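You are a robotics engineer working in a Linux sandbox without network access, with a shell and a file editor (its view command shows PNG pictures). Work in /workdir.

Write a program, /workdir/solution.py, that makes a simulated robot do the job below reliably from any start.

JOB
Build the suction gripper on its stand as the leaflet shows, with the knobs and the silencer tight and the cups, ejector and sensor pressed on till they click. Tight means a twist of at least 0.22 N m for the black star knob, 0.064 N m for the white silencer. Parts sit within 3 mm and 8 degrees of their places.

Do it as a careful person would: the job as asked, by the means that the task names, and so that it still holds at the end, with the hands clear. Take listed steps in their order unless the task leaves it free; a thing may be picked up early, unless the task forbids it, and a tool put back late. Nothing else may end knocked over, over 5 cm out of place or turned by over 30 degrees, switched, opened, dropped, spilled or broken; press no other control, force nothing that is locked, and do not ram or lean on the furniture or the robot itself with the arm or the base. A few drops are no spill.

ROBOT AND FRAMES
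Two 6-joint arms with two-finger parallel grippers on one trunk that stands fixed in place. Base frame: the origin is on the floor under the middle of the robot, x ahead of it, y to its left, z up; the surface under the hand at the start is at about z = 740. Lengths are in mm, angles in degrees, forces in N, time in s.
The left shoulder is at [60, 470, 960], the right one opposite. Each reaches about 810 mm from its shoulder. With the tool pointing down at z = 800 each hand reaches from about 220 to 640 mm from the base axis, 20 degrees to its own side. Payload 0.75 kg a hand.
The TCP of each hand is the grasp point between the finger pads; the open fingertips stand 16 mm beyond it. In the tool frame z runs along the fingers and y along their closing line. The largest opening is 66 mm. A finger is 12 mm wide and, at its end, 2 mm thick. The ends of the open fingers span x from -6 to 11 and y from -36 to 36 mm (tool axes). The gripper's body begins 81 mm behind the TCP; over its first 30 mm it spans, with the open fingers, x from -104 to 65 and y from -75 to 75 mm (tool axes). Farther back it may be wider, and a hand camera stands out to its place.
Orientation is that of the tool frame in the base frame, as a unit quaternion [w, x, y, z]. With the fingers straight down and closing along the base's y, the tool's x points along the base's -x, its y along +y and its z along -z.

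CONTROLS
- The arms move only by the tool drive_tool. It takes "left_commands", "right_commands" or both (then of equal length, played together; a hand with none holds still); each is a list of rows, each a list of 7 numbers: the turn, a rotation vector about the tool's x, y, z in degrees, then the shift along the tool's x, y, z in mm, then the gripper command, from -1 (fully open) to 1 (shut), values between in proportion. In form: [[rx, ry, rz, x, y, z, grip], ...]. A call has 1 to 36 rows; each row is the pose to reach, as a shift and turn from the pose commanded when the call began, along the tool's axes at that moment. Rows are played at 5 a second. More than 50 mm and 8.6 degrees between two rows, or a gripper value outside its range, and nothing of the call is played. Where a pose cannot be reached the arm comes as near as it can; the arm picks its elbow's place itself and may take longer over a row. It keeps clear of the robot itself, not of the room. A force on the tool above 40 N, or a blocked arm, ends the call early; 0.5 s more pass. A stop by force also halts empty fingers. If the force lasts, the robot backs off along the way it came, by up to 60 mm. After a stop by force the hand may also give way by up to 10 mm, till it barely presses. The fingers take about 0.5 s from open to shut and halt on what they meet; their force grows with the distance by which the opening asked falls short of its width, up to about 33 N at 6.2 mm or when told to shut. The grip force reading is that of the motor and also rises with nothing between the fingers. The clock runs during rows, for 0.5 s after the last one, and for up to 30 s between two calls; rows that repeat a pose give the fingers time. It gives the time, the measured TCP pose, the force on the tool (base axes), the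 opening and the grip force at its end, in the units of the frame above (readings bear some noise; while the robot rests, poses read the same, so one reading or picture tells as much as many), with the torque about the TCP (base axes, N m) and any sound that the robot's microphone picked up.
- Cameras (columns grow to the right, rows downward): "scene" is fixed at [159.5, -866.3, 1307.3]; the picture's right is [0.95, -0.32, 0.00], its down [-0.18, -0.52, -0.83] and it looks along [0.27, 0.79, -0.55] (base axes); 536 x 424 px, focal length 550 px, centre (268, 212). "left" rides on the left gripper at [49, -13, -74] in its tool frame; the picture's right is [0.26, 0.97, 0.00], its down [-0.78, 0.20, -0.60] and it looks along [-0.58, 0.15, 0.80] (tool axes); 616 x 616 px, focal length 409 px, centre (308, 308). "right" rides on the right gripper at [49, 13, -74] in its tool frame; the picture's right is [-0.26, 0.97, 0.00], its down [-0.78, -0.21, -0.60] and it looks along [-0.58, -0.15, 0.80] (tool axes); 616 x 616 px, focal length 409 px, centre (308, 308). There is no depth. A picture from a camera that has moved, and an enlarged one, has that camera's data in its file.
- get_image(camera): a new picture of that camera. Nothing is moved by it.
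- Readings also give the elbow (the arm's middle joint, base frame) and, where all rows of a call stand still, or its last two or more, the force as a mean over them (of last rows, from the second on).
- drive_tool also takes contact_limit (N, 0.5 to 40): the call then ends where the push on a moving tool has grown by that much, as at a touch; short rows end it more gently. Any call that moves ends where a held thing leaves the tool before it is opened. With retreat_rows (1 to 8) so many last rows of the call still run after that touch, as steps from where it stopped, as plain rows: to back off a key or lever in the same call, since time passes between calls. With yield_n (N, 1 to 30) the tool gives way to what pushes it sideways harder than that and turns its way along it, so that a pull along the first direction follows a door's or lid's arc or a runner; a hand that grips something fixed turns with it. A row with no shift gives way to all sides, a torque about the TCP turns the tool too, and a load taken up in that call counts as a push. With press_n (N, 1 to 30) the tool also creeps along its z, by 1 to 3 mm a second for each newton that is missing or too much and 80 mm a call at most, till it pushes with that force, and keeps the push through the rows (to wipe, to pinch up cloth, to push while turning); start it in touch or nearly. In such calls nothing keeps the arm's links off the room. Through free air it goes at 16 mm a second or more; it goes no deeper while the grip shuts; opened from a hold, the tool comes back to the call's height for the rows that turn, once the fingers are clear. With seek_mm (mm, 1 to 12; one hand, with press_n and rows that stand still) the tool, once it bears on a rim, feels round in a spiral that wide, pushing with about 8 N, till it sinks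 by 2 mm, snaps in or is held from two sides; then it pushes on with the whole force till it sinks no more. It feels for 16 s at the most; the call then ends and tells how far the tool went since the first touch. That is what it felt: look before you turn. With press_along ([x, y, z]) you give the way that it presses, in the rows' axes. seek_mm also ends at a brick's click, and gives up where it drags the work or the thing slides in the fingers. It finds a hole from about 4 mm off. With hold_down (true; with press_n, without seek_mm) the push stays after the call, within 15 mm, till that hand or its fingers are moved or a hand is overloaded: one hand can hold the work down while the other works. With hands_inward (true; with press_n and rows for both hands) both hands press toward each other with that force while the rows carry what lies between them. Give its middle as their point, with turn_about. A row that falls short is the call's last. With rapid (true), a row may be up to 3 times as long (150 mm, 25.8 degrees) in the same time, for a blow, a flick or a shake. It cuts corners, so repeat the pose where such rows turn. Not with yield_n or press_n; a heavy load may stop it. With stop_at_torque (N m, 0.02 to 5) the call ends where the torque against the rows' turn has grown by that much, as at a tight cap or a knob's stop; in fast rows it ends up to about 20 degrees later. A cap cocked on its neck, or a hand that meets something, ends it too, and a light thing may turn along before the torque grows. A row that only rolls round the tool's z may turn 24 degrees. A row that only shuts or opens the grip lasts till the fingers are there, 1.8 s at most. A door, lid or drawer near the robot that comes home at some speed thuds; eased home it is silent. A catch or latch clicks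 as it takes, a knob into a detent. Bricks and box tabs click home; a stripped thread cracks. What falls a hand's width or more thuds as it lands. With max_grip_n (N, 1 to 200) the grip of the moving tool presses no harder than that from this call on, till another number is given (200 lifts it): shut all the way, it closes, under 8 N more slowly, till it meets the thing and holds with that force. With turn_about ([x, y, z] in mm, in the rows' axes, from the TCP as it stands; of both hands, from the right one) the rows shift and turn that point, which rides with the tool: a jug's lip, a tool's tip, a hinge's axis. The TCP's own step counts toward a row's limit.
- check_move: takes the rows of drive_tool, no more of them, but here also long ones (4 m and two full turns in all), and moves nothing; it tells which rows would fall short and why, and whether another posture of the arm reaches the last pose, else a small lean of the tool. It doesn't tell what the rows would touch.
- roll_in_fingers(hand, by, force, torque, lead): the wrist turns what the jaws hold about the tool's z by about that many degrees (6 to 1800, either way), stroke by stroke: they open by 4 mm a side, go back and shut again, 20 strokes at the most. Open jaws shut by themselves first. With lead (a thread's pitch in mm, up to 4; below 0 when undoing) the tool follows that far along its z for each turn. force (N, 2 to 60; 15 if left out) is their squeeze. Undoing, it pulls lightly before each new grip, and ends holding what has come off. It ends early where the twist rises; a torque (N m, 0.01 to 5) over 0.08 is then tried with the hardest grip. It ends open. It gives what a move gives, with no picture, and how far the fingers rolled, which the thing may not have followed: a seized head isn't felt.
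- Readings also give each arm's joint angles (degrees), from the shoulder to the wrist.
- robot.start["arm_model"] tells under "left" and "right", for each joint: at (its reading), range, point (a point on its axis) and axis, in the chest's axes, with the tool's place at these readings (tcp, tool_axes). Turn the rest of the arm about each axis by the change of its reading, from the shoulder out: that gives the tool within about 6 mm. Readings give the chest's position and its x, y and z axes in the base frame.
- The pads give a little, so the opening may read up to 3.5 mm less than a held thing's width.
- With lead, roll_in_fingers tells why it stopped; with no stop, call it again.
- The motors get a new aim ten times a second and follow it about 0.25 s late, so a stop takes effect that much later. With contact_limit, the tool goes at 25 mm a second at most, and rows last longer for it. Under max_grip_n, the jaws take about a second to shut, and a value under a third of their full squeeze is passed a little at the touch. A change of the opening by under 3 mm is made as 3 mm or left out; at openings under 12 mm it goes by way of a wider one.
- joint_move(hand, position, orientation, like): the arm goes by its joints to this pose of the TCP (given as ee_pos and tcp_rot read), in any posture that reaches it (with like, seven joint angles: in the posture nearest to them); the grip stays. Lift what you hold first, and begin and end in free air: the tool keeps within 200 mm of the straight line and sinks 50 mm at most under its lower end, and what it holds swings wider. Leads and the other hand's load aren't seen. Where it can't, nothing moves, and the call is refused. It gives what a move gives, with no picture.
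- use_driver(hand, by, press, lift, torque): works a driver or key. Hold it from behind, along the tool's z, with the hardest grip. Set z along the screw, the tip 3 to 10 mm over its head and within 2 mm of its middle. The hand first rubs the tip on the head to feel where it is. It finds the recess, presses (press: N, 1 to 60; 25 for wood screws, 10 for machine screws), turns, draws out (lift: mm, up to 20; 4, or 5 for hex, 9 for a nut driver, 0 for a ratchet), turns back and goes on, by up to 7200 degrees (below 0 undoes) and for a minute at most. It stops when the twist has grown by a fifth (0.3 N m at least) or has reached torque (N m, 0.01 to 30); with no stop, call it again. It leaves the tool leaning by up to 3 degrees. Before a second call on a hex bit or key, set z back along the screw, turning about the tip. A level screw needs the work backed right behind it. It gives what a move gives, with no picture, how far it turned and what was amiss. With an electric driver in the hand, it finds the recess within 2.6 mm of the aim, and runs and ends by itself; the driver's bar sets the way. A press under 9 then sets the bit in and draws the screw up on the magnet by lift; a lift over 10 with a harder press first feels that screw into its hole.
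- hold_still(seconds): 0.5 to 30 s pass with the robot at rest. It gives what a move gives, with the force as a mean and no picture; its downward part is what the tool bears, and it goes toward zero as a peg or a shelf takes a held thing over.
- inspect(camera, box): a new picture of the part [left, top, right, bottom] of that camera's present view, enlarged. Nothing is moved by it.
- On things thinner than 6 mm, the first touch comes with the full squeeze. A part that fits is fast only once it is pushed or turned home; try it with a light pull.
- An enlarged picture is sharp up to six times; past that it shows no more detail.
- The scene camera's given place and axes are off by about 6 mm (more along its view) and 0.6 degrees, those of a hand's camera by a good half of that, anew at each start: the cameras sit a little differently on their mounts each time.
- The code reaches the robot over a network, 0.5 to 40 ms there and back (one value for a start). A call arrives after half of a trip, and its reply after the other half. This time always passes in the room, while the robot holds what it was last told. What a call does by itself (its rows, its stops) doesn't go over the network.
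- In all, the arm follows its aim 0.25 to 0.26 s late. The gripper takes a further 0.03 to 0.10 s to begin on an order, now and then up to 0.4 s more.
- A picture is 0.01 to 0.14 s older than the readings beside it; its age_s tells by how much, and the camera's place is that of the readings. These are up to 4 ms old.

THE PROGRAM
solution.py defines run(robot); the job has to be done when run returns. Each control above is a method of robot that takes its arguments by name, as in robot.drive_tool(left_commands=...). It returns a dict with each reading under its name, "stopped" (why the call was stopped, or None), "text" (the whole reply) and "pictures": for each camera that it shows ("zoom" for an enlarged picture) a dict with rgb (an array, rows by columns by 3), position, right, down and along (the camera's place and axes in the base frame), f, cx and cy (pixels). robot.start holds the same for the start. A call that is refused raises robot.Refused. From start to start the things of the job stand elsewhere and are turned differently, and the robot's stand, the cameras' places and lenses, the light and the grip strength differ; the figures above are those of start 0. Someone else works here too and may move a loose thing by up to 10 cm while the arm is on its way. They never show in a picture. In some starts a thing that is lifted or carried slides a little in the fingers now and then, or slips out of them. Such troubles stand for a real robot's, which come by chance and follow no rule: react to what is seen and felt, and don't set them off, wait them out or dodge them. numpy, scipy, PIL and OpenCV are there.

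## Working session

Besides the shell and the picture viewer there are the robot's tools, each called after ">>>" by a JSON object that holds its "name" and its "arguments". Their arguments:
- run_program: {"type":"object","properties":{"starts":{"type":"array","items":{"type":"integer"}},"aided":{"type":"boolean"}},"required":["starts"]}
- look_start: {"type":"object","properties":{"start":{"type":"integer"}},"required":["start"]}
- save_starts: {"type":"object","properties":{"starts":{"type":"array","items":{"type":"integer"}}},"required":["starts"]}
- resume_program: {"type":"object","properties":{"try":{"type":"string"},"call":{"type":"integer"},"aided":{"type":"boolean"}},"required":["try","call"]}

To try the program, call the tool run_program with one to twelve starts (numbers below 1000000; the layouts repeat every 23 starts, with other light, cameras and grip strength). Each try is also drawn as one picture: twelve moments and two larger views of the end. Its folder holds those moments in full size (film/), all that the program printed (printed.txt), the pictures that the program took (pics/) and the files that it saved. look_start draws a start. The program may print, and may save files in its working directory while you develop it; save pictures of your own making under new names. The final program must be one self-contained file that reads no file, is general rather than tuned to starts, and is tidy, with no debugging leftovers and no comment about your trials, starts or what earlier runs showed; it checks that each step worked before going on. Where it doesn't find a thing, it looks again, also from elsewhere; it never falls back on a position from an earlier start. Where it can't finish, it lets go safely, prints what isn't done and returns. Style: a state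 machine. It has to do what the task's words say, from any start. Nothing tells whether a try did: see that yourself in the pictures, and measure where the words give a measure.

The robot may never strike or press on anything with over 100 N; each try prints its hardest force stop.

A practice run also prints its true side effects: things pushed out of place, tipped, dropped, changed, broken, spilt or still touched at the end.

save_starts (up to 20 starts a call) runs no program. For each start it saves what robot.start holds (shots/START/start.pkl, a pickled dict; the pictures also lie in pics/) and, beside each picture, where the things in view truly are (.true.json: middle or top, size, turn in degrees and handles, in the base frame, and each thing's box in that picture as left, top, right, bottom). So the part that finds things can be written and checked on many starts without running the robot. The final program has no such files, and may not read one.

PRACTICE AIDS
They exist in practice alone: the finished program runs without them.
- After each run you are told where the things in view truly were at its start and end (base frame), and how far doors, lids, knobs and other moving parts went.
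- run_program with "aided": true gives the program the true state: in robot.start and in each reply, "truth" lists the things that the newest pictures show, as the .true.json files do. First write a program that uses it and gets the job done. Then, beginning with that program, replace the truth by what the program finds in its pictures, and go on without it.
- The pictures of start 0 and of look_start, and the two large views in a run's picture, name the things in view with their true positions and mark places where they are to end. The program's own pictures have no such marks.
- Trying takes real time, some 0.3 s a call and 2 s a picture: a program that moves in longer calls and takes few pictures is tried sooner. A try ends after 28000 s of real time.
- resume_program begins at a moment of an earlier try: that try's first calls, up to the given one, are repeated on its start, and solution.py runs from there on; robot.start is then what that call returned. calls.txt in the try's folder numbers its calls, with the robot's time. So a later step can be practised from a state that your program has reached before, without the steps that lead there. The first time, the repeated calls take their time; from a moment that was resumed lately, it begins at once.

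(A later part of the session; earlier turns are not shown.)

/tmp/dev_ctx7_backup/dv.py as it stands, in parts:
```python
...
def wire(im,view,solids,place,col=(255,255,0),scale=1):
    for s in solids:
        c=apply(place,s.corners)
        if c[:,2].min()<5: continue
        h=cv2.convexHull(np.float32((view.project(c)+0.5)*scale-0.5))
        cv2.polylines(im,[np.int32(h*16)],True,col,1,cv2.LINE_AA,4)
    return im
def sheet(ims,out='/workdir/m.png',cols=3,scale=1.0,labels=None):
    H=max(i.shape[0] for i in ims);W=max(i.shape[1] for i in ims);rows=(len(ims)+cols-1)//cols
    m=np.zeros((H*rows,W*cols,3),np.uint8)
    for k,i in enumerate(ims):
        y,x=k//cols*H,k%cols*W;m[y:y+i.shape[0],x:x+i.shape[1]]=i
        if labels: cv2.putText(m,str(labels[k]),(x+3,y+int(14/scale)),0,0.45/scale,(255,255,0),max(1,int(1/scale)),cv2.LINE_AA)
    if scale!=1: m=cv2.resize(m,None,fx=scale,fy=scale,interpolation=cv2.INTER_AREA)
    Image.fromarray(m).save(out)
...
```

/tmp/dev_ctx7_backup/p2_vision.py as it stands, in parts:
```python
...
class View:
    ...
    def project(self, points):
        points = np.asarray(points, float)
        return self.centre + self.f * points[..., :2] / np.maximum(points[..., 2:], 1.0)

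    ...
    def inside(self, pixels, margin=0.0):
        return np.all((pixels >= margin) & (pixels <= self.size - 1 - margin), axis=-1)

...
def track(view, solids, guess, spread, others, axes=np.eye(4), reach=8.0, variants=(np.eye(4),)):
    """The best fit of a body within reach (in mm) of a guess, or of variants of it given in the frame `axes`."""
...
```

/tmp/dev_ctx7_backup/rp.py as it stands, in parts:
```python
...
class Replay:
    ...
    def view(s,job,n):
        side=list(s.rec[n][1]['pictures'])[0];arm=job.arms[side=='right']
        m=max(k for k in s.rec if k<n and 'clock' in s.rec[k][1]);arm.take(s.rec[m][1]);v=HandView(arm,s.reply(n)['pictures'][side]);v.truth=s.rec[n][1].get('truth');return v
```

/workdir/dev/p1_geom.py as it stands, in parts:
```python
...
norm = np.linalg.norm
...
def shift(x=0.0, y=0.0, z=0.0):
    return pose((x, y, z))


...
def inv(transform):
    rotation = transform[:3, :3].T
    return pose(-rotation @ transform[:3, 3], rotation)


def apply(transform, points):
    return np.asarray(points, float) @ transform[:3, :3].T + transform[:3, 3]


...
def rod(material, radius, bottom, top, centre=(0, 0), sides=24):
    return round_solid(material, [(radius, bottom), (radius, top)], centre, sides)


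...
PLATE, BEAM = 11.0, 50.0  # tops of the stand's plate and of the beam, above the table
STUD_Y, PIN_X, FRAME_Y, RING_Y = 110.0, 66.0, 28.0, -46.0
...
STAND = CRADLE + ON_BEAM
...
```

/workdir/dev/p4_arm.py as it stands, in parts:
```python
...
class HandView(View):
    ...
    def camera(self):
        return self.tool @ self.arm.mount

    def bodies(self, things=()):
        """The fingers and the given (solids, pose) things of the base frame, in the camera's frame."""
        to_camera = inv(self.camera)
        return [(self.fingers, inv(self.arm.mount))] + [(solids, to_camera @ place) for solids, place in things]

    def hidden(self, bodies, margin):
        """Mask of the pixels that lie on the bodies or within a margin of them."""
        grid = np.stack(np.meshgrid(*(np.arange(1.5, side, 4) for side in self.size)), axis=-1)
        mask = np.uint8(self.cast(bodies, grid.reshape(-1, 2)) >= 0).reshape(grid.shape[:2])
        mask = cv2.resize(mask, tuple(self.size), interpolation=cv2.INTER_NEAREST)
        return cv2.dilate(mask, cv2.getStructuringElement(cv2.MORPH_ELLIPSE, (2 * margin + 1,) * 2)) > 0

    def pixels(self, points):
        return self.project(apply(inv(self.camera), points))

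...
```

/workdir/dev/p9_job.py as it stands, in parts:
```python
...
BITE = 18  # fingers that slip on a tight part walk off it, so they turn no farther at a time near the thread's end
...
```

>>> {"name": "run_program", "arguments": {"starts": [9,11,12,13,15], "aided": true}}

```text
start 9: the program ran to its end; ended at 527 s after 245 calls; force stops 0; side effects: none; picture: runs/034_start9/film.png
truly, at the start (base frame, mm): green spring middle [484.0, 128.0, 751.0], turned -178.0 degrees; red cross arm middle [278.0, 315.0, 769.0], turned 76.0 degrees; red cross arm middle [372.0, -262.0, 769.0], turned 111.0 degrees; green spring middle [239.0, -110.0, 751.0], turned -141.0 degrees; brass collar middle [477.0, 244.0, 746.0], turned 43.0 degrees; brass collar middle [379.0, 196.0, 746.0], turned 49.0 degrees; brass collar middle [519.0, -215.0, 746.0], turned 126.0 degrees; green spring middle [492.0, 23.0, 751.0], turned -173.0 degrees; blue suction cup middle [441.0, 328.0, 754.0], turned 117.0 degrees; blue suction cup middle [524.0, 201.0, 754.0], turned -49.0 degrees; black star knob middle [482.0, -77.0, 753.0], turned -130.0 degrees; blue suction cup middle [548.0, -278.0, 754.0], turned 22.0 degrees; blue suction cup middle [369.0, -492.0, 754.0], turned 75.0 degrees; grey vacuum ejector middle [529.0, 351.0, 751.0], turned 162.0 degrees; black star knob middle [618.0, -261.0, 753.0], turned 76.0 degrees; white silencer middle [466.0, -341.0, 749.0], turned 104.0 degrees
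truly, at the end (base frame, mm): green spring middle [484.0, 128.0, 751.0], turned -178.0 degrees; red cross arm middle [350.0, 89.0, 819.0], turned 89.0 degrees; red cross arm middle [348.0, -131.0, 819.0], turned 90.0 degrees; green spring middle [217.0, 249.0, 751.0], turned 85.0 degrees; green spring middle [239.0, -110.0, 751.0], turned -141.0 degrees; brass collar middle [477.0, 244.0, 746.0], turned 43.0 degrees; brass collar middle [379.0, 196.0, 746.0], turned 49.0 degrees; brass collar middle [519.0, -215.0, 746.0], turned 126.0 degrees; green spring middle [492.0, 23.0, 751.0], turned -173.0 degrees; blue suction cup middle [524.0, 201.0, 754.0], turned -49.0 degrees; black star knob middle [349.0, -131.0, 815.0], turned -33.0 degrees; blue suction cup middle [548.0, -278.0, 754.0], turned 22.0 degrees; blue suction cup middle [369.0, -492.0, 754.0], turned 75.0 degrees; grey vacuum ejector middle [529.0, 351.0, 751.0], turned 162.0 degrees; black star knob middle [618.0, -261.0, 753.0], turned 76.0 degrees; white silencer middle [466.0, -341.0, 749.0], turned 104.0 degrees
right star knob, grasp: the part is not where it was
right star knob, approach: the part is not where it was
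right star knob, screw: the fingers have slipped off the part
right star knob, screw: the fingers have slipped off the part
Not done: left star knob, right star knob, sensor, ejector, silencer, left far spring, left near spring, right far spring, right near spring, left far collar, left near collar, right far collar, right near collar, left far cup, left near cup, right far cup, right near cup.
done 245 2 cpu 68 MB 357

start 11: the program ran to its end; ended at 425 s after 172 calls; force stops 4, the hardest at 40 N; side effects: sg arm0 is still touched; picture: runs/034_start11/film.png
truly, at the start (base frame, mm): green spring middle [496.0, 4.0, 751.0], turned -93.0 degrees; red cross arm middle [393.0, 444.0, 769.0], turned 160.0 degrees; red cross arm middle [410.0, -142.0, 769.0], turned 95.0 degrees; green spring middle [469.0, 328.0, 751.0], turned 158.0 degrees; green spring middle [502.0, 148.0, 751.0], turned 3.0 degrees; brass collar middle [538.0, 311.0, 746.0], turned 92.0 degrees; brass collar middle [678.0, 285.0, 746.0], turned 52.0 degrees; brass collar middle [244.0, 25.0, 746.0], turned -87.0 degrees; green spring middle [403.0, -337.0, 751.0], turned 142.0 degrees; brass collar middle [455.0, -208.0, 746.0], turned -84.0 degrees; blue suction cup middle [526.0, 588.0, 754.0], turned 100.0 degrees; blue suction cup middle [285.0, 379.0, 754.0], turned 14.0 degrees; black star knob middle [487.0, 222.0, 753.0], turned -138.0 degrees; blue suction cup middle [261.0, -180.0, 754.0], turned 74.0 degrees; blue suction cup middle [458.0, -277.0, 754.0], turned -57.0 degrees; grey vacuum ejector middle [522.0, 439.0, 751.0], turned -16.0 degrees
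truly, at the end (base frame, mm): green spring middle [496.0, 4.0, 751.0], turned -93.0 degrees; red cross arm middle [393.0, 435.0, 786.0], turned 162.0 degrees; red cross arm middle [410.0, -142.0, 769.0], turned 95.0 degrees; green spring middle [469.0, 328.0, 751.0], turned 158.0 degrees; green spring middle [502.0, 148.0, 751.0], turned 3.0 degrees; brass collar middle [538.0, 311.0, 746.0], turned 92.0 degrees; brass collar middle [533.0, -439.0, 746.0], turned 95.0 degrees; green spring middle [403.0, -337.0, 751.0], turned 142.0 degrees; brass collar middle [455.0, -208.0, 746.0], turned -84.0 degrees; blue suction cup middle [285.0, 379.0, 754.0], turned 14.0 degrees; black star knob middle [487.0, 222.0, 753.0], turned -138.0 degrees; blue suction cup middle [261.0, -180.0, 754.0], turned 74.0 degrees; blue suction cup middle [458.0, -277.0, 754.0], turned -57.0 degrees; grey vacuum ejector middle [522.0, 439.0, 751.0], turned -16.0 degrees; black star knob middle [519.0, 89.0, 753.0], turned -17.0 degrees; white silencer middle [330.0, -354.0, 749.0], turned -165.0 degrees
left cross arm, insert: the part does not go down
left cross arm, insert: the part does not go down
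left cross arm, align: the part does not show in the fingers
left cross arm, set_down: the part does not get down to the table
left cross arm, set_down: the part does not get down to the table
left cross arm, set_down: the part does not get down to the table
left cross arm, set_down: the part does not get down to the table
left cross arm, set_down: the part does not get down to the table
Not done: left cross arm, right cross arm, left star knob, right star knob, sensor, ejector, silencer, left far spring, left near spring, right far spring, right near spring, left far collar, left near collar, right far collar, right near collar, left far cup, left near cup, right far cup, right near cup.
done 172 0 cpu 61 MB 357

start 12: the program ran to its end; ended at 1941 s after 1489 calls; force stops 2, the hardest at 42 N; side effects: none; picture: runs/034_start12/film.png
truly, at the start (base frame, mm): green spring middle [621.0, 281.0, 751.0], turned 62.0 degrees; red cross arm middle [427.0, 269.0, 769.0], turned 132.0 degrees; red cross arm middle [308.0, -284.0, 769.0], turned -106.0 degrees; green spring middle [547.0, 431.0, 751.0], turned -83.0 degrees; green spring middle [502.0, -289.0, 751.0], turned 174.0 degrees; brass collar middle [577.0, 131.0, 746.0], turned -104.0 degrees; brass collar middle [511.0, 150.0, 746.0], turned 87.0 degrees; brass collar middle [608.0, -222.0, 746.0], turned 98.0 degrees; green spring middle [551.0, -108.0, 751.0], turned -159.0 degrees; brass collar middle [561.0, -64.0, 746.0], turned 167.0 degrees; blue suction cup middle [574.0, 351.0, 754.0], turned -40.0 degrees; black star knob middle [567.0, 186.0, 753.0], turned 124.0 degrees; blue suction cup middle [548.0, -315.0, 754.0], turned -156.0 degrees; grey vacuum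 ejector middle [253.0, 226.0, 751.0], turned -10.0 degrees; black star knob middle [563.0, -258.0, 753.0], turned 176.0 degrees; white silencer middle [355.0, -366.0, 749.0], turned 127.0 degrees
truly, at the end (base frame, mm): green spring middle [621.0, 281.0, 751.0], turned 62.0 degrees; red cross arm middle [400.0, 90.0, 819.0], turned 90.0 degrees; red cross arm middle [399.0, -129.0, 819.0], turned -90.0 degrees; green spring middle [547.0, 431.0, 751.0], turned -83.0 degrees; green spring middle [502.0, -289.0, 751.0], turned 174.0 degrees; brass collar middle [577.0, 131.0, 746.0], turned -104.0 degrees; brass collar middle [511.0, 150.0, 746.0], turned 87.0 degrees; brass collar middle [608.0, -222.0, 746.0], turned 98.0 degrees; green spring middle [551.0, -108.0, 751.0], turned -159.0 degrees; brass collar middle [561.0, -64.0, 746.0], turned 167.0 degrees; blue suction cup middle [294.0, 389.0, 754.0], turned -98.0 degrees; blue suction cup middle [574.0, 351.0, 754.0], turned -40.0 degrees; black star knob middle [567.0, 186.0, 753.0], turned 124.0 degrees; blue suction cup middle [466.0, -414.0, 754.0], turned -22.0 degrees; blue suction cup middle [548.0, -315.0, 754.0], turned -156.0 degrees; grey vacuum ejector middle [253.0, 226.0, 751.0], turned -10.0 degrees
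right cross arm, insert: the part does not go down
right star knob, screw: the hand does not settle round the part
right star knob, screw: the hand does not settle round the part
right star knob, screw: the hand does not settle round the part
right star knob, screw: the hand does not settle round the part
Not done: left star knob, right star knob, sensor, ejector, silencer, left far spring, left near spring, right far spring, right near spring, left far collar, left near collar, right far collar, right near collar, left far cup, left near cup, right far cup, right near cup.
done 1489 2 cpu 61 MB 352

start 13: the program ran to its end; ended at 583 s after 289 calls; force stops 2, the hardest at 44 N; side effects: none; picture: runs/034_start13/film.png
truly, at the start (base frame, mm): green spring middle [555.0, -61.0, 751.0], turned 177.0 degrees; red cross arm middle [364.0, 299.0, 769.0], turned -83.0 degrees; red cross arm middle [346.0, -301.0, 769.0], turned -83.0 degrees; green spring middle [560.0, 162.0, 751.0], turned -12.0 degrees; green spring middle [623.0, 220.0, 751.0], turned 123.0 degrees; brass collar middle [532.0, 330.0, 746.0], turned -10.0 degrees; brass collar middle [653.0, -225.0, 746.0], turned 31.0 degrees; green spring middle [546.0, -105.0, 751.0], turned -16.0 degrees; brass collar middle [580.0, -195.0, 746.0], turned 64.0 degrees; blue suction cup middle [607.0, 355.0, 754.0], turned 32.0 degrees; blue suction cup middle [713.0, 348.0, 754.0], turned -66.0 degrees; black star knob middle [539.0, 68.0, 753.0], turned -69.0 degrees; blue suction cup middle [265.0, -169.0, 754.0], turned -162.0 degrees; blue suction cup middle [510.0, -248.0, 754.0], turned 146.0 degrees; grey vacuum ejector middle [464.0, 384.0, 751.0], turned 143.0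 degrees; black star knob middle [515.0, -156.0, 753.0], turned -133.0 degrees
truly, at the end (base frame, mm): red cross arm middle [401.0, 191.0, 819.0], turned -89.0 degrees; green spring middle [560.0, 162.0, 751.0], turned -12.0 degrees; green spring middle [623.0, 220.0, 751.0], turned 123.0 degrees; brass collar middle [532.0, 330.0, 746.0], turned -10.0 degrees; brass collar middle [400.0, 504.0, 746.0], turned -96.0 degrees; blue suction cup middle [607.0, 355.0, 754.0], turned 32.0 degrees; blue suction cup middle [713.0, 348.0, 754.0], turned -66.0 degrees; blue suction cup middle [265.0, -169.0, 754.0], turned -162.0 degrees; blue suction cup middle [510.0, -248.0, 754.0], turned 146.0 degrees; grey vacuum ejector middle [464.0, 384.0, 751.0], turned 143.0 degrees; white silencer middle [239.0, -102.0, 749.0], turned -113.0 degrees; part sensor middle [285.0, -230.0, 749.0], turned -154.0 degrees
right star knob, screw: the hand does not settle round the part
right star knob, screw: the hand does not settle round the part
right star knob, screw: the hand does not settle round the part
right star knob, screw: the hand does not settle round the part
Not done: left star knob, right star knob, sensor, ejector, silencer, left far spring, left near spring, right far spring, right near spring, left far collar, left near collar, right far collar, right near collar, left far cup, left near cup, right far cup, right near cup.
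done 289 2 cpu 57 MB 353

start 15: the program ran to its end; ended at 2190 s after 1555 calls; force stops 3, the hardest at 50 N; side effects: none; picture: runs/034_start15/film.png
truly, at the start (base frame, mm): green spring middle [467.0, 178.0, 751.0], turned -21.0 degrees; red cross arm middle [416.0, 286.0, 769.0], turned -92.0 degrees; red cross arm middle [337.0, -380.0, 769.0], turned -106.0 degrees; green spring middle [460.0, 455.0, 751.0], turned -15.0 degrees; green spring middle [517.0, 42.0, 751.0], turned 36.0 degrees; brass collar middle [297.0, 364.0, 746.0], turned 62.0 degrees; brass collar middle [221.0, 326.0, 746.0], turned -88.0 degrees; brass collar middle [454.0, -235.0, 746.0], turned 120.0 degrees; green spring middle [257.0, -281.0, 751.0], turned -111.0 degrees; brass collar middle [324.0, -308.0, 746.0], turned 3.0 degrees; blue suction cup middle [302.0, 229.0, 754.0], turned 70.0 degrees; blue suction cup middle [230.0, 424.0, 754.0], turned 98.0 degrees; black star knob middle [499.0, -9.0, 753.0], turned -129.0 degrees; blue suction cup middle [458.0, -123.0, 754.0], turned -8.0 degrees; blue suction cup middle [585.0, -341.0, 754.0], turned 33.0 degrees; grey vacuum ejector middle [478.0, 124.0, 751.0], turned 19.0 degrees
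truly, at the end (base frame, mm): green spring middle [467.0, 178.0, 751.0], turned -21.0 degrees; red cross arm middle [351.0, 140.0, 819.0], turned -91.0 degrees; red cross arm middle [348.0, -80.0, 819.0], turned -91.0 degrees; green spring middle [517.0, 42.0, 751.0], turned 36.0 degrees; brass collar middle [297.0, 364.0, 746.0], turned 62.0 degrees; brass collar middle [221.0, 326.0, 746.0], turned -88.0 degrees; brass collar middle [454.0, -235.0, 746.0], turned 120.0 degrees; green spring middle [257.0, -281.0, 751.0], turned -111.0 degrees; brass collar middle [324.0, -308.0, 746.0], turned 3.0 degrees; blue suction cup middle [230.0, 424.0, 754.0], turned 98.0 degrees; black star knob middle [349.0, -80.0, 815.0], turned -149.0 degrees; blue suction cup middle [458.0, -123.0, 754.0], turned -8.0 degrees; blue suction cup middle [585.0, -341.0, 754.0], turned 33.0 degrees; grey vacuum ejector middle [478.0, 124.0, 751.0], turned 19.0 degrees; black star knob middle [351.0, 140.0, 815.0], turned -148.0 degrees; white silencer middle [382.0, -234.0, 749.0], turned 74.0 degrees
left star knob, screw: the hand does not settle round the part
right star knob, screw: the fingers have slipped off the part
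right star knob, screw: the hand does not settle round the part
right star knob, screw: the hand does not settle round the part
right star knob, screw: the hand does not settle round the part
Not done: right star knob, sensor, ejector, silencer, left far spring, left near spring, right far spring, right near spring, left far collar, left near collar, right far collar, right near collar, left far cup, left near cup, right far cup, right near cup.
done 1555 3 cpu 100 MB 355
```

```bash
cd /workdir; cat > bt.sh <<'E'
#!/bin/bash
# bt.sh RUN from to : screw details
f=$(ls -d /workdir/runs/$1* | head -1)/log.txt
grep -E "bite|BITE|miss|gripped|heard|PRINT|VERIFY|stopped|^[a-z]|^ *move " $f | sed -n '/^screw/,$p' | sed 's/ drive.*\(heard\|stopped in\)/ \1/; s/  */ /g; s/\[ /[/g; s/regrip miss/rm/; s/settled miss/sm/; s/gripped/g/; s/; the commanded.*//' | tr '\n' ';' | sed 's/; bite/\nb/g; s/; XBITE/\nXBITE/g'| cut -c1-${4:-250} | sed -n "${2:-1},${3:-30}p"
E
chmod +x bt.sh; python3 sm.py 034 | sed 's/ b-\?[0-9]*:[0-9.]*//g' | cut -c1-330; ./bt.sh 034_start9 1 24; ./bt.sh 034_start12 1 24
```

```text
== 034_start11
Larm@50 part66/21 r4 w15 pm-0.9,-2.8,0.1. DOWN
Larm@74 l0 w25... IN0.3,-0.6,21.8 h0.0,-2.1,-0.3 !the part does not go down RECOVER load068/234 load68/234. load068/245 load68/245. load067/235 load67/235. load068/238 load68/238 IN0.0,0.1,20.1 h1.0,-0.5,-4.3 !the part does not go down RECOVER. load00/0 load0/0 !the part does not show in the fing RECOVER load00/0 load0/0. DOWN S
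== 034_start12
Rarm@42 r0 w25.... IN-0.1,0.1,20.5 h-0.0,-1.2,1.2 !the part does not go down RECOVER... IN0.4,0.9,21.2 h0.8,0.4,0.6 V-0.0,-0.6,-1.6
Larm@87 l0 w25... stand68/201 IN0.7,-0.1,21.6 h-0.3,-1.0,-0.7 V0.8,0.5,-1.5
Rknob@116 r0 w33... IN-0.4,0.9,8.0 h-0.1,-0.2,-1.5 !the hand does not settle round the RECOVER V0.4,0.6,0.5 STOP(236:the torque grew by the amount asked; t) STOP(237:the torque grew by the amount asked; t) STOP(238:the torque grew by the amount asked; t) STOP(239:the torque grew by the amount asked; t) STOP(240:the torque grew b
== 034_start13
Larm@42 l0 w25.. IN0.8,-0.0,19.6 h-0.5,-0.5,-1.7 V0.2,0.1,-0.9
Rarm@64 r0 w25.. IN-0.0,-0.4,18.5 h-0.3,1.5,-0.2 V-0.4,-0.5,-0.6
Rknob@88 r0 w32.. IN-0.3,0.9,7.8 h-0.5,-0.3,0.1 STOP(181:the force on the tool passed its limit) !the hand does not settle round the RECOVER V0.2,0.8,0.4 STOP(196:the torque grew by the amount asked; t) STOP(197:the torque grew by the amount asked; t) STOP(198:the torque grew by the amount asked; t) STOP(199:the torque grew by t
== 034_start15
Larm@85 l0 w25.. IN0.3,-0.3,18.4 h-0.1,1.3,-0.8 V0.2,0.0,-1.0
Rarm@110 r0 w25.. IN0.6,-0.2,17.6 h-0.4,-0.4,-0.8 V-0.2,-0.3,-0.5
Lknob@135 l0 w32 pm-1.3,-2.2,0.3.. IN-0.1,-0.9,7.5 h-0.6,1.3,-0.3 STOP(197:the force on the tool passed its limit) !the hand does not settle round the RECOVER V-0.1,-0.3,3.0 STOP(252:the torque grew by the amount asked; t) STOP(260:the torque grew by the amount asked; t) STOP(261:the torque grew by the amount asked; t) STOP(262:
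Rknob@570 r-22 w32. DOWN mv3.3,2.9,0.9
Rknob@590 r0 w33 stand69/153. stand68/162 base63/54. base66/62 IN-0.1,0.8,7.8 h-0.3,-0.3,0.1 STOP(682:the torque grew by the amount asked; t) STOP(689:the torque grew by the amount asked; t) STOP(690:the torque grew by the amount asked; t) STOP(691:the torque grew by the amount asked; t) STOP(692:the torque grew by the amount as
== 034_start9
Rarm@48 r0 w26.. IN-0.1,0.5,21.9 h-1.0,-2.2,-0.6 V0.1,-0.2,-1.4
Larm@70 l0 w26.. IN-0.0,-0.0,18.0 h-0.3,0.5,-0.2 V-0.1,-0.4,-0.9
Rknob@92 r0 part2/2 !the part is not where it was RECOVER
Rknob@100 part0/0 !the part is not where it was RECOVER LOOK_ROUND
Rknob@108 r0 w33 pm0.9,-0.9,2.1.. IN0.1,-0.2,7.7 h0.0,-0.9,-1.7 STOP(208:the torque grew by the amount asked; t) STOP(216:the torque grew by the amount asked; t) STOP(217:the torque grew by the amount asked; t) STOP(218:the torque grew by the amount asked; t) STOP(219:the torque grew by the amount asked; t) STOP(220:the torque g
screw right star knob @128
b 2095 0.13 [-0.5 -0. 31.6] 0.48; rm [2.1 0.3 4.1]; sm [1.3 0.3 1.7]; g [-0.6 -0.6 29.2]
b 1752 0.13 [0.2 -0.5 28.5] 1.10; rm [2.3 0.1 1.9]; sm [0.7 -0.3 0.4]; g [-0.2 -0.4 27.9]
b 1409 0.15 [0.3 0.2 27.1] 0.61; rm [0.4 0. 0.2]; g [0.4 -0.4 27.8]
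b 1066 0.14 [0.6 0.1 26.9] 0.89; rm [0.3 0.1 0.2]; g [-0.9 -0.4 28. ]
b 723 0.15 [-0.9 0.3 27.1] 1.56; rm [1.2 1.2 0.7]; sm [0.4 -0. 2. ]; g [0.6 -0.3 29.8]
b 380 0.16 [0.5 -0.5 28.8] 1.39; rm [1.2 0.3 2.7]; g [-1.1 -0.8 30.4]
b 180 0.12 [0.2 0.9 29.7] 2.45
b 162 0.09 [0.5 0.4 29.7] 2.78
b 144 0.21 [0.3 -0.1 30. ] 2.80
b 126 0.35 [0.1 -0.3 30. ] 3.29
b 108 0.54 [0.2 0.2 30. ] 3.52; rm [1.8 0.5 5.5]; sm [-0.5 0.1 -0.5]; g [1.3 0.2 26.8]; 208 466s stopped in row 3 (right hand): the torque grew by the amount asked
b 102 -0.46 [0.2 -0.3 26.8] 0.00; rm [1. 1.5 -1.2]; sm [0.9 0.6 1.7]; g [-0.6 0.2 29.3]; 216 477s stopped in row 3 (right hand): the torque grew by the amount asked
b 101 -0.40 [-1.3 0.4 29.3] 0.00; 217 478s stopped in row 3 (right hand): the torque grew by the amount asked
b 98 -0.44 [-2.7 0.4 29.2] 0.00; 218 479s stopped in row 3 (right hand): the torque grew by the amount asked
b 94 -0.47 [-4.3 0. 29.5] 0.00; 219 480s stopped in row 3 (right hand): the torque grew by the amount asked
b 89 -0.39 [-6.4 0. 29.5] 0.00; 220 481s stopped in row 3 (right hand): the torque grew by the amount asked
b 83 -0.18 [-8.1 0.2 30.4] 0.00; 221 482s stopped in row 3 (right hand): the torque grew by the amount asked
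b 78 -0.26 [-10.4 0.1 30.4] 0.00; 222 483s stopped in row 3 (right hand): the torque grew by the amount asked
b 75 -0.20 [-13.9 0.1 30.6] 0.00; PRINT right star knob, screw: the fingers have slipped off the part;recover right star knob @222;release right star knob @222;verify right star knob @225; VERIFY [0.1 -0.1 26.2 -0.1 -0.2 0.4];retake right star knob @
b 66 -0.37 [-0.7 0.4 28.2] 0.00; 236 507s stopped in row 3 (right hand): the torque grew by the amount asked
b 63 -0.44 [-2.4 0.2 28.4] 0.00; 237 508s stopped in row 3 (right hand): the torque grew by the amount asked
b 60 -0.38 [-5.1 -0.1 28.4] 0.00; 238 509s stopped in row 3 (right hand): the torque grew by the amount asked
b 50 -0.40 [-7.6 -0.1 28.7] 0.00; 239 510s stopped in row 3 (right hand): the torque grew by the amount asked
screw right star knob @142
b 2136 0.19 [-0.2 0.6 32.6] 0.97; rm [1.2 0.2 4.7]; sm [-0.4 0.9 -0.7]; g [0.7 0.5 27.2]
b 1793 0.18 [0.4 0.6 25.8] 0.45; rm [-0.2 0.5 -0.1]; g [0.6 0.5 28. ]
b 1450 0.13 [0.3 0.7 26.6] -0.72; rm [0.2 2.1 0.6]; sm [-1. -0.1 -0.1]; g [0.5 0.5 27.4]
b 1107 0.10 [1.2 0.3 26.5] 0.67; rm [-0.3 0.4 0.2]; g [-0.1 0.1 27.8]
b 764 0.15 [-0.1 0.6 26.9] 0.80; rm [-1.1 -0.1 0.6]; g [1.1 -0.2 28.3]
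b 421 0.14 [1.3 0.6 27.2] 0.80; rm [-0.5 0.7 0.7]; g [-0.4 0.1 28.2]
b 180 0.17 [-1.8 0.6 27.7] 1.46
b 162 0.12 [-1.6 0.7 27.8] 1.42
b 144 0.16 [-1.2 0.8 27.7] 1.50
b 126 0.34 [-0.7 0.9 27.9] 1.48
b 108 0.62 [-0.9 0.8 28. ] 1.87; rm [-1.4 1.7 4. ]; PRINT right star knob, screw: the hand does not settle round the part;recover right star knob @220;release right star knob @220;verify right star knob @223; VERIFY [-0. 0. -25.9 0.4 0.6 0.5];retake 
b 99 -0.45 [-1. 0.8 26.8] 0.00; 237 496s stopped in row 3 (right hand): the torque grew by the amount asked
b 96 -0.54 [0.3 1.2 27.1] 0.00; 238 498s stopped in row 3 (right hand): the torque grew by the amount asked
b 92 -0.43 [-1.2 1.4 27.3] 0.00; 239 498s stopped in row 3 (right hand): the torque grew by the amount asked
b 90 -0.43 [-2. 1.4 27.2] 0.00; 240 499s stopped in row 3 (right hand): the torque grew by the amount asked
b 87 -0.54 [-1.6 0.6 27.2] 0.00; 241 500s stopped in row 3 (right hand): the torque grew by the amount asked
b 83 -0.57 [-1.1 0.9 27.2] 0.00; 242 502s stopped in row 3 (right hand): the torque grew by the amount asked
b 77 -0.65 [-0.7 0.7 27.2] 0.00; 243 503s stopped in row 3 (right hand): the torque grew by the amount asked
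b 66 -0.55 [1.6 1.1 27.2] 0.00; 244 504s stopped in row 3 (right hand): the torque grew by the amount asked
b 63 -0.46 [1.1 1.1 27.2] 0.00; 245 505s stopped in row 3 (right hand): the torque grew by the amount asked
b 61 -0.36 [1.1 1.3 27.4] 0.00; 246 506s stopped in row 3 (right hand): the torque grew by the amount asked
b 58 -0.47 [1. 1.3 27.4] 0.00; 247 507s stopped in row 3 (right hand): the torque grew by the amount asked
b 55 -0.53 [0.6 1.1 27.5] 0.00; 248 508s stopped in row 3 (right hand): the torque grew by the amount asked
```

```bash
cd /workdir; cat > seg.sh <<'E'
#!/bin/bash
# seg.sh RUN first last
f=$(ls -d /workdir/runs/$1* | head -1)/log.txt
awk -v a=$2 -v b=$3 '/^  [0-9]+ /{n=$1} n>=a && n<=b' $f | grep -v ' pic ' | sed 's/ sd \[.*//; s/  */ /g; s/ drive//; s/ \(left_co\|right_c\)=/ /; s/; the commanded.*//; s/, /,/g; s/ [0-9]*s / /' | cut -c1-${4:-190}
E
chmod +x seg.sh; ./seg.sh 034_start12 207 222; ./seg.sh 034_start13 172 182; ./seg.sh 034_start15 188 198
```

```text
 207 r 5 p[396.7,-127.4,830.9] F[1.1,-0.3,0.7] M[-0.28,0.18,0.17] w32.3 g22.3 
 bite 180 0.17 [-1.8 0.6 27.7] 1.46
 208 r 4 p[396.8,-127.1,831.0] F[2.2,1.2,-0.4] M[-0.33,0.19,0.12] w32.3 g22.6 
 bite 162 0.12 [-1.6 0.7 27.8] 1.42
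 209 r 4 p[397.2,-126.9,830.9] F[4.3,4.0,-0.1] M[-0.35,0.39,0.15] w32.3 g22.1 
 bite 144 0.16 [-1.2 0.8 27.7] 1.50
 210 r 4 p[397.4,-127.1,831.1] F[-1.0,-2.4,0.7] M[0.08,0.07,0.34] w32.3 g22.1 
 bite 126 0.34 [-0.7 0.9 27.9] 1.48
 211 r 4 p[397.6,-126.5,831.2] F[1.1,0.9,0.0] M[0.11,0.02,0.62] w32.3 g22.4 
 bite 108 0.62 [-0.9 0.8 28. ] 1.87
 212 r 2 p[396.8,-127.1,831.2] F[0.96,0.48,-3.03] M[0.03,-0.15,0.13] w48.3 g0.0 
 213 r 29 p[397.2,-125.2,834.4] F[-5.7,-5.2,0.2] M[0.02,-0.09,-0.13] w48.3 g0.0 
 214 r 2 p[399.0,-124.2,834.7] F[0.8,0.7,-1.2] M[-0.09,0.1,-0.11] w48.3 g0.0 
 regrip miss [-1.4 1.7 4. ]
 215 r 9 p[397.9,-124.1,831.9] F[1.3,0.47,3.17] M[-0.09,0.01,0.13] w48.3 g0.1 
 216 r 9 p[399.4,-126.8,830.9] F[1.03,-0.15,3.14] M[-0.1,-0.01,0.15] w48.3 g0.0 
 217 r 9 p[399.7,-124.0,831.8] F[0.5,-0.07,3.36] M[-0.1,0.02,0.04] w48.3 g0.0 
 218 r 9 p[406.2,-130.3,844.7] F[0.27,-3.93,20.42] M[-0.14,0.6,0.31] w47.8 g0.0 
 219 r 9 p[406.4,-129.2,844.1] F[-2.78,-9.56,30.31] M[-0.05,0.93,0.49] w47.7 g0.2 
 220 r 9 p[406.5,-129.0,844.0] F[-2.01,-10.41,38.5] M[-0.14,1.13,0.64] w47.4 g0.1 
 PRINT right star knob,screw: the hand does not settle round the part
recover right star knob @220
release right star knob @220
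 221 r 3 p[406.6,-129.3,844.1] F[-6.4,-10.8,24.4] M[0.14,0.56,0.26] w47.7 g0.2 
 222 r 2 p[405.4,-127.3,844.0] F[-4.85,-9.21,23.88] M[-0.01,0.68,0.34] w41.4 g0.0 
 172 r 4 p[399.3,-32.9,828.1] F[4.9,5.8,-0.4] M[0.15,-0.29,0.34] w33.1 g22.7 
 bite 126 0.34 [ 1.4 0.5 25.9] 0.94
 173 r 4 p[398.3,-32.1,828.3] F[2.1,1.8,-0.3] M[-0.08,0.12,0.31] w32.5 g21.7 
 bite 108 0.31 [ 0.7 1.1 26.1] 0.79
 174 r 4 p[397.7,-31.6,828.2] F[4.5,5.9,-0.5] M[-0.12,0.15,0.54] w32.5 g20.6 
 bite 90 0.54 [ 0.8 1.6 26. ] 1.42
 175 r 2 p[397.6,-31.7,828.3] F[-2.08,-2.36,-0.53] M[0.04,-0.11,0.01] w47.5 g0.0 
 176 r 34 p[399.8,-31.2,833.6] F[-2.4,-3.5,0.2] M[-0.04,0.13,-0.09] w47.5 g0.1 
 177 r 2 p[399.9,-31.3,833.9] F[-4.3,-5.5,1.1] M[-0.03,0.13,-0.12] w47.5 g0.0 
 regrip miss [-1.3 -1.7 4.2]
 178 r 9 p[407.5,-35.0,843.7] F[-4.29,-10.72,17.06] M[-0.06,0.39,0.35] w47.1 g0.0 
 179 r 9 p[407.6,-32.4,843.4] F[-5.37,-14.49,26.18] M[-0.09,0.67,0.52] w46.7 g0.0 
 180 r 9 p[407.7,-31.4,843.3] F[1.47,-7.09,34.52] M[-0.23,0.96,0.58] w46.5 g0.1 
 181 r 9 p[407.8,-31.9,843.8] F[-4.8,-4.4,0.0] M[0.06,-0.03,0.07] w47.5 g0.1 stopped in row 8 (right hand): the force on the tool passed its limit at 40 N (the readings are from after the st
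 PRINT right star knob,screw: the hand does not settle round the part
recover right star knob @181
release right star knob @181
 182 r 3 p[408.1,-31.6,844.1] F[7.2,8.4,-1.4] M[-0.05,0.1,0.02] w47.5 g0.0 
 188 l 1 p[350.2,139.9,831.0] F[0.44,-0.78,-0.05] M[0.34,-0.17,0.1] w32.5 g21.9 
 bite 1096 0.10 [-1.8 0.1 28.1] 0.94
 189 l 2 p[349.7,139.9,831.1] F[-0.78,0.61,-0.59] M[0.0,0.09,-0.06] w48.5 g0.1 
 190 l 1 p[349.8,139.7,831.1] F[0.9,-0.8,0.5] M[0.03,0.1,-0.05] w48.5 g0.0 
 191 l 9 p[349.8,139.5,831.3] F[1.0,-0.9,-1.5] M[0.1,0.01,-0.1] w48.5 g0.0 
 192 l 9 p[349.7,139.8,831.4] F[-2.0,2.5,-1.5] M[-0.1,-0.07,-0.05] w48.5 g0.1 
 193 l 1 p[349.8,139.8,831.5] F[-1.58,2.33,-0.62] M[-0.09,-0.01,-0.06] w48.5 g0.1 
 regrip miss [ 1.1 -1.2 1.1]
 194 l 9 p[348.6,139.4,830.2] F[1.12,-0.5,3.21] M[0.07,0.01,-0.16] w48.5 g0.1 
 195 l 9 p[358.0,142.5,847.7] F[0.72,5.43,24.4] M[0.05,0.62,-0.31] w47.9 g0.0 
 196 l 9 p[359.0,141.2,847.2] F[1.74,8.06,37.46] M[0.08,0.98,-0.37] w47.8 g0.0 
 197 l 9 p[358.9,141.4,848.0] F[-1.7,2.0,0.3] M[-0.13,-0.03,-0.02] w48.5 g0.0 stopped in row 7 (left hand): the force on the tool passed its limit at 50 N (the readings are from after the st
 PRINT left star knob,screw: the hand does not settle round the part
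recover left star knob @197
release left star knob @197
 198 l 3 p[359.0,141.5,848.2] F[0.7,0.2,-0.4] M[-0.1,0.03,0.01] w48.5 g0.7 
```

```bash
cd /workdir; ./seg.sh 034_start11 50 118 | grep -v "drift\|^ base\|stand sup"
```

```text
choose @50
approach left cross arm @50
 51 l 20 p[290.0,468.0,1078.9] F[5.99,-0.46,4.3] M[-0.08,0.08,0.08] w66.1 g0.0 
 52 r 36 p[342.2,-90.9,943.1] F[-5.4,-8.9,-1.1] M[-0.03,0.11,-0.1] w66.1 g0.1 
 53 r 22 p[234.5,28.1,858.3] F[-2.86,-10.12,1.0] M[-0.09,0.12,-0.1] w66.1 g0.0 
 part sup 0.66 n 21 err 0.33
 moved [ 0. 0. 0.1 0. -0. 0. ]
grasp left cross arm @54
 move right lean 4 w 16 [30.0,30.0] pad [ 2.5 0. 11. ] cost 0.15 seated False at [243.6 25.2 746.1]
 55 r 12 p[240.9,23.9,784.4] F[0.33,1.26,3.23] M[-0.07,0.07,0.07] w30.1 g0.1 
 part sup 0.90 n 44 err 0.31
 moved [-0. -0. 0.9 0.1 0. 0.1]
 57 r 9 p[239.4,25.3,780.2] F[0.87,0.96,2.84] M[-0.13,-0.03,0.1] w30.1 g0.0 
 58 r 10 p[240.1,26.1,778.4] F[0.66,-0.07,3.06] M[-0.13,-0.04,0.08] w30.1 g0.0 
 59 r 7 p[239.4,27.8,759.5] F[-0.99,-1.68,3.06] M[-0.13,0.0,-0.01] w30.1 g0.1 
 60 r 3 p[239.3,28.4,757.4] F[-0.31,0.03,2.7] M[-0.16,0.01,0.01] w30.1 g0.0 
 61 r 2 max_gri=200 p[239.5,28.6,757.5] F[-0.87,-2.91,4.01] M[0.1,-0.09,-0.02] w14.8 g33.0 
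 closed 14.80 [ 0.3 0. 0.1 -0.9 -2.8 0.1]
 62 r 7 p[239.1,26.7,785.1] F[2.51,9.31,-4.9] M[0.11,-0.06,-0.03] w14.8 g32.7 
align left cross arm @62
 63 r 36 p[527.5,-344.1,837.8] F[10.5,3.0,-2.6] M[-0.11,0.02,0.09] w14.8 g33.1 
 64 r 24 p[529.1,-436.4,763.9] F[-3.51,-0.19,2.3] M[0.01,-0.02,0.07] w14.8 g32.9 
 load sup 0.98 n 47 err 0.39
 in hand [ 0.1 0.1 -0. 1.2 0. -0.4]
 OFFSET [-5.9 4.2 7.4] [ 1.1 1.4 -0. ]
set_down left cross arm @65
 66 r 10 p[535.4,-434.4,770.8] F[1.18,-0.43,2.87] M[-0.05,0.12,0.14] w14.8 g33.2 
 67 r 10 p[534.2,-439.7,768.2] F[-1.82,-0.68,2.62] M[-0.08,0.09,0.03] w14.8 g32.8 
 68 r 7 p[535.8,-439.7,758.2] F[-3.69,-0.51,5.89] M[0.05,0.18,0.01] w14.8 g32.7 
 69 r 3 p[536.0,-439.7,758.1] F[-8.01,-0.86,10.78] M[0.04,0.28,-0.01] w14.8 g32.8 
 70 r 3 p[536.6,-439.6,757.8] F[-8.2,-1.1,14.67] M[0.04,0.39,0.05] w14.8 g33.5 
 down miss [2. 0.6 1.1]
release left cross arm @70
 71 r 3 p[537.1,-439.4,758.1] F[-1.9,0.1,0.1] M[-0.08,0.07,-0.04] w14.8 g33.2 
 72 r 2 p[537.1,-439.0,758.3] F[-1.58,0.18,-0.33] M[-0.08,0.09,-0.07] w29.7 g0.1 
 73 r 7 p[535.4,-439.3,783.2] F[0.58,-0.07,-4.81] M[0.08,-0.12,-0.05] w29.7 g0.1 
check_spot left cross arm @73
 part sup 0.92 n 46 err 0.24
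 moved [0. 0. 0.1 2.8 0.8 1. ]
choose left cross arm @74
approach left cross arm @74
 75 r 23 p[288.7,-473.9,1078.0] F[5.19,1.43,2.67] M[0.09,-0.12,-0.09] w29.7 g0.0 
 76 l 22 p[393.6,444.6,926.7] F[0.87,0.77,3.19] M[-0.04,0.12,-0.06] w66.1 g0.0 
 part sup 1.00 n 161 err 0.27
 moved [-0. 0.1 0. 0.1 0.4 -0.6]
grasp left cross arm @77
 move left lean 0 w 26 [40.0,34.0] pad [ 2.5 0. 11.5] cost 0.08 seated True at [393.8 444.5 767. ]
 78 l 14 p[394.3,449.0,787.6] F[2.03,-0.19,3.24] M[0.01,0.07,-0.11] w40.0 g0.0 
 part sup 0.99 n 303 err 0.29
 moved [-0. -0. 0. -0.3 2.1 0.1]
 80 l 9 p[392.6,450.1,778.9] F[0.95,1.02,3.04] M[0.06,0.11,-0.13] w40.0 g0.0 
 81 l 9 p[394.9,449.3,779.7] F[2.0,0.72,3.03] M[0.02,0.05,-0.15] w40.0 g0.0 
 82 l 9 p[393.2,448.5,779.3] F[1.83,0.25,3.46] M[0.04,0.04,0.02] w40.0 g0.2 
 83 l 7 p[393.6,448.6,758.0] F[-1.44,-0.37,3.04] M[-0.03,0.08,0.04] w40.0 g0.1 
 84 l 2 max_gri=200 p[393.9,448.6,757.8] F[-1.45,0.01,4.15] M[-0.16,0.16,0.07] w25.4 g32.9 
 closed 25.40 [ 0.1 0.1 -0.1 0.7 -0.5 -0.3]
 85 l 7 p[391.5,448.8,783.7] F[3.43,-0.5,-7.05] M[-0.05,-0.09,0.03] w25.4 g33.4 
align left cross arm @85
 86 l 33 p[351.4,244.3,847.1] F[1.2,-0.94,1.73] M[0.09,0.02,0.05] w25.4 g33.1 
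 load sup 0.95 n 378 err 0.38
 in hand [ 0.2 -0.1 -0. -1.4 0.8 -0.5]
 OFFSET [ 0.1 4.3 38.1] [ 0.4 -0.3 -0.2]
 88 l 9 p[353.3,241.8,840.1] F[1.74,-0.37,1.72] M[0.09,0.06,-0.11] w25.4 g33.2 
 89 l 9 p[351.7,241.0,840.7] F[1.86,-0.22,1.86] M[0.11,0.06,-0.11] w25.4 g32.9 
 load sup 0.94 n 367 err 0.37
 in hand [ 0.3 0.1 -0.1 -2. 0.8 -0.4]
 OFFSET [ 1.2 1. 31.6] [-0.1 0.2 -0.1]
 91 l 9 p[349.6,240.4,839.2] F[0.72,0.5,1.23] M[0.09,0.05,-0.13] w25.4 g32.9 
 92 l 9 p[351.7,239.8,841.0] F[2.12,-0.36,1.64] M[0.09,0.08,-0.05] w25.4 g33.1 
 93 l 9 p[350.2,239.9,840.3] F[1.72,-0.46,1.92] M[0.06,0.03,-0.11] w25.4 g33.1 
 load sup 0.94 n 364 err 0.37
 in hand [ 0.3 0.1 -0.1 -2.1 0.8 -0.3]
 OFFSET [-0. -0.2 31.1] [-0. -0.1 -0.2]
insert left cross arm @94
 95 l 7 p[350.6,239.4,830.9] F[-0.17,0.25,8.15] M[0.13,0.12,0.02] w25.4 g33.4 
 load sup 0.94 n 371 err 0.36
 in hand [ 0.3 0. -0.1 -2.1 0.8 -0.3]
 OFFSET [ 0.3 -0.6 21.8] [-0.1 -0.3 -0.2]
 97 l 7 p[354.8,239.0,813.9] F[1.64,1.17,13.54] M[0.14,0.37,-0.01] w22.9 g32.8 
 98 l 3 p[355.1,239.0,813.6] F[-0.05,2.24,20.26] M[0.16,0.33,-0.01] w22.9 g33.6 
 insert miss [ 4.7 -1. 4.4]
 PRINT left cross arm,insert: the part does not go down
recover left cross arm @98
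 99 l 8 p[351.6,240.6,838.0] F[-0.23,1.14,-7.26] M[-0.02,-0.1,-0.09] w22.7 g32.9 
align left cross arm @99
 100 l 15 p[352.9,241.1,849.3] F[-0.13,-0.71,1.39] M[-0.01,0.04,0.07] w22.7 g33.3 
 load0 sup 0.68 n 234 err 0.51
 load sup 0.68 n 234 err 0.51
 in hand [ 0.8 0.3 -0.3 -1.7 0.6 -2. ]
 OFFSET [ 1.7 1.1 41.3] [-1. 0.5 0.6]
 102 l 9 p[351.2,239.2,839.6] F[1.6,-0.34,1.69] M[0.09,0.04,-0.1] w22.7 g33.1 
 load0 sup 0.68 n 245 err 0.51
 load sup 0.68 n 245 err 0.51
 in hand [ 0.8 1. -0.3 -0.3 0.5 -3.4]
 OFFSET [-1.5 -0.4 33.4] [-0.1 0.9 -0.3]
 104 l 9 p[352.7,239.8,837.0] F[1.73,-0.11,2.18] M[0.08,0.06,-0.13] w22.7 g33.1 
 load0 sup 0.67 n 235 err 0.51
 load sup 0.67 n 235 err 0.51
 in hand [ 0.9 1. -0.3 0.3 0.5 -3.9]
 OFFSET [-0.5 0.1 31.1] [-0.1 0.1 0.1]
insert left cross arm @105
 106 l 7 p[352.4,240.1,825.4] F[1.28,-1.23,1.66] M[0.04,0.01,-0.07] w22.7 g32.8 
 load0 sup 0.68 n 238 err 0.53
 load sup 0.68 n 238 err 0.53
 in hand [ 0.9 1. -0.3 -0.5 0.5 -4.3]
 OFFSET [ 0. 0.1 20.1] [-0.2 0.1 -0.1]
 108 l 7 p[354.2,238.5,813.4] F[-1.77,2.32,18.43] M[0.16,0.38,0.01] w22.7 g33.1 
 109 l 3 p[354.7,238.4,811.2] F[-1.19,2.03,19.0] M[0.12,0.34,-0.07] w22.1 g33.1 
 insert miss [ 2.3 -1.6 5.9]
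 PRINT left cross arm,insert: the part does not go down
recover left cross arm @109
 110 l 8 p[352.4,239.5,836.6] F[-0.8,0.52,-7.57] M[-0.02,-0.14,0.05] w22.1 g33.6 
align left cross arm @110
 111 l 15 p[352.0,241.3,850.1] F[0.72,-1.33,1.68] M[0.07,0.05,0.03] w22.1 g32.8 
 load sup 0.92 n 58 err 0.25
 in hand [ 0.9 1.1 -0.2 -0.8 0.8 -6.1]
 OFFSET [-0.4 1.2 45.6] [-1.4 1.2 0.3]
 113 l 9 p[354.1,237.4,839.0] F[1.92,-0.14,2.08] M[0.06,0.05,-0.1] w22.1 g32.8 
 114 l 9 p[354.6,237.9,838.5] F[1.65,-0.01,1.7] M[0.05,0.04,-0.07] w22.1 g32.8 
 115 l 9 p[354.6,239.0,838.5] F[1.51,-0.94,1.68] M[0.07,0.01,-0.03] w22.1 g32.8 
 116 l 9 p[354.2,238.1,839.1] F[1.89,-0.25,1.67] M[0.05,0.03,-0.11] w22.1 g33.3 
 117 l 9 p[354.0,238.4,839.3] F[1.87,-0.75,1.77] M[0.13,0.02,-0.1] w22.1 g32.5 
 118 l 9 p[354.3,239.2,838.4] F[1.77,-0.18,1.81] M[0.08,0.03,-0.13] w22.1 g33.6 
```

```bash
cd /workdir/dev; cat > t43.py <<'E'
from rp import *
R=Replay('034_start11');ims=[]
job=R.job(50,'choose');w=job.world
pics=[n for n in R.rec if R.rec[n][0]=='get_image' and n<50]
c=[]
for n in pics:
    v=R.view(job,n)
    for e in (1,-1):
        p=apply(w.stand,(0,e*STUD_Y,BEAM+12));s=v.camera[:3,3]-p
        if v.inside(v.pixels(p),60) and not v.hidden(v.bodies(),10)[tuple(np.int32(v.pixels(p))[::-1])]: c.append((norm(s[:2])/norm(s)**2,n,e))
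for _,n,e in sorted(c)[::-1][:3]:
    v=R.view(job,n);fit=track(v,STAND,inv(v.camera)@w.stand,[0.3,0.3,0.3,2,2,1.5],v.bodies(),shift(0,e*STUD_Y,BEAM),6.0)
    im=cv2.resize(v.rgb,None,fx=6,fy=6,interpolation=cv2.INTER_CUBIC);wire(im,v,[rod('x',4.2,BEAM+h,BEAM+h+0.01,(0,e*STUD_Y)) for h in (0,25)],fit.place,scale=6)
    ims.append(cv2.getRectSubPix(im,(400,400),tuple(map(float,v.project(apply(fit.place,(0,e*STUD_Y,BEAM+12)))*6))))
for n in (94,96):
    job=R.job(n,'insert');v=R.view(job,n);arm=v.arm
    im=cv2.resize(v.rgb,None,fx=3,fy=3,interpolation=cv2.INTER_CUBIC)
    ims.append(cv2.getRectSubPix(im,(400,400),tuple(map(float,v.pixels(apply(v.tool,(0,0,5)))*3))))
sheet(ims,cols=5,scale=0.7)
E
python3 t43.py
```

```text
(no output)
```

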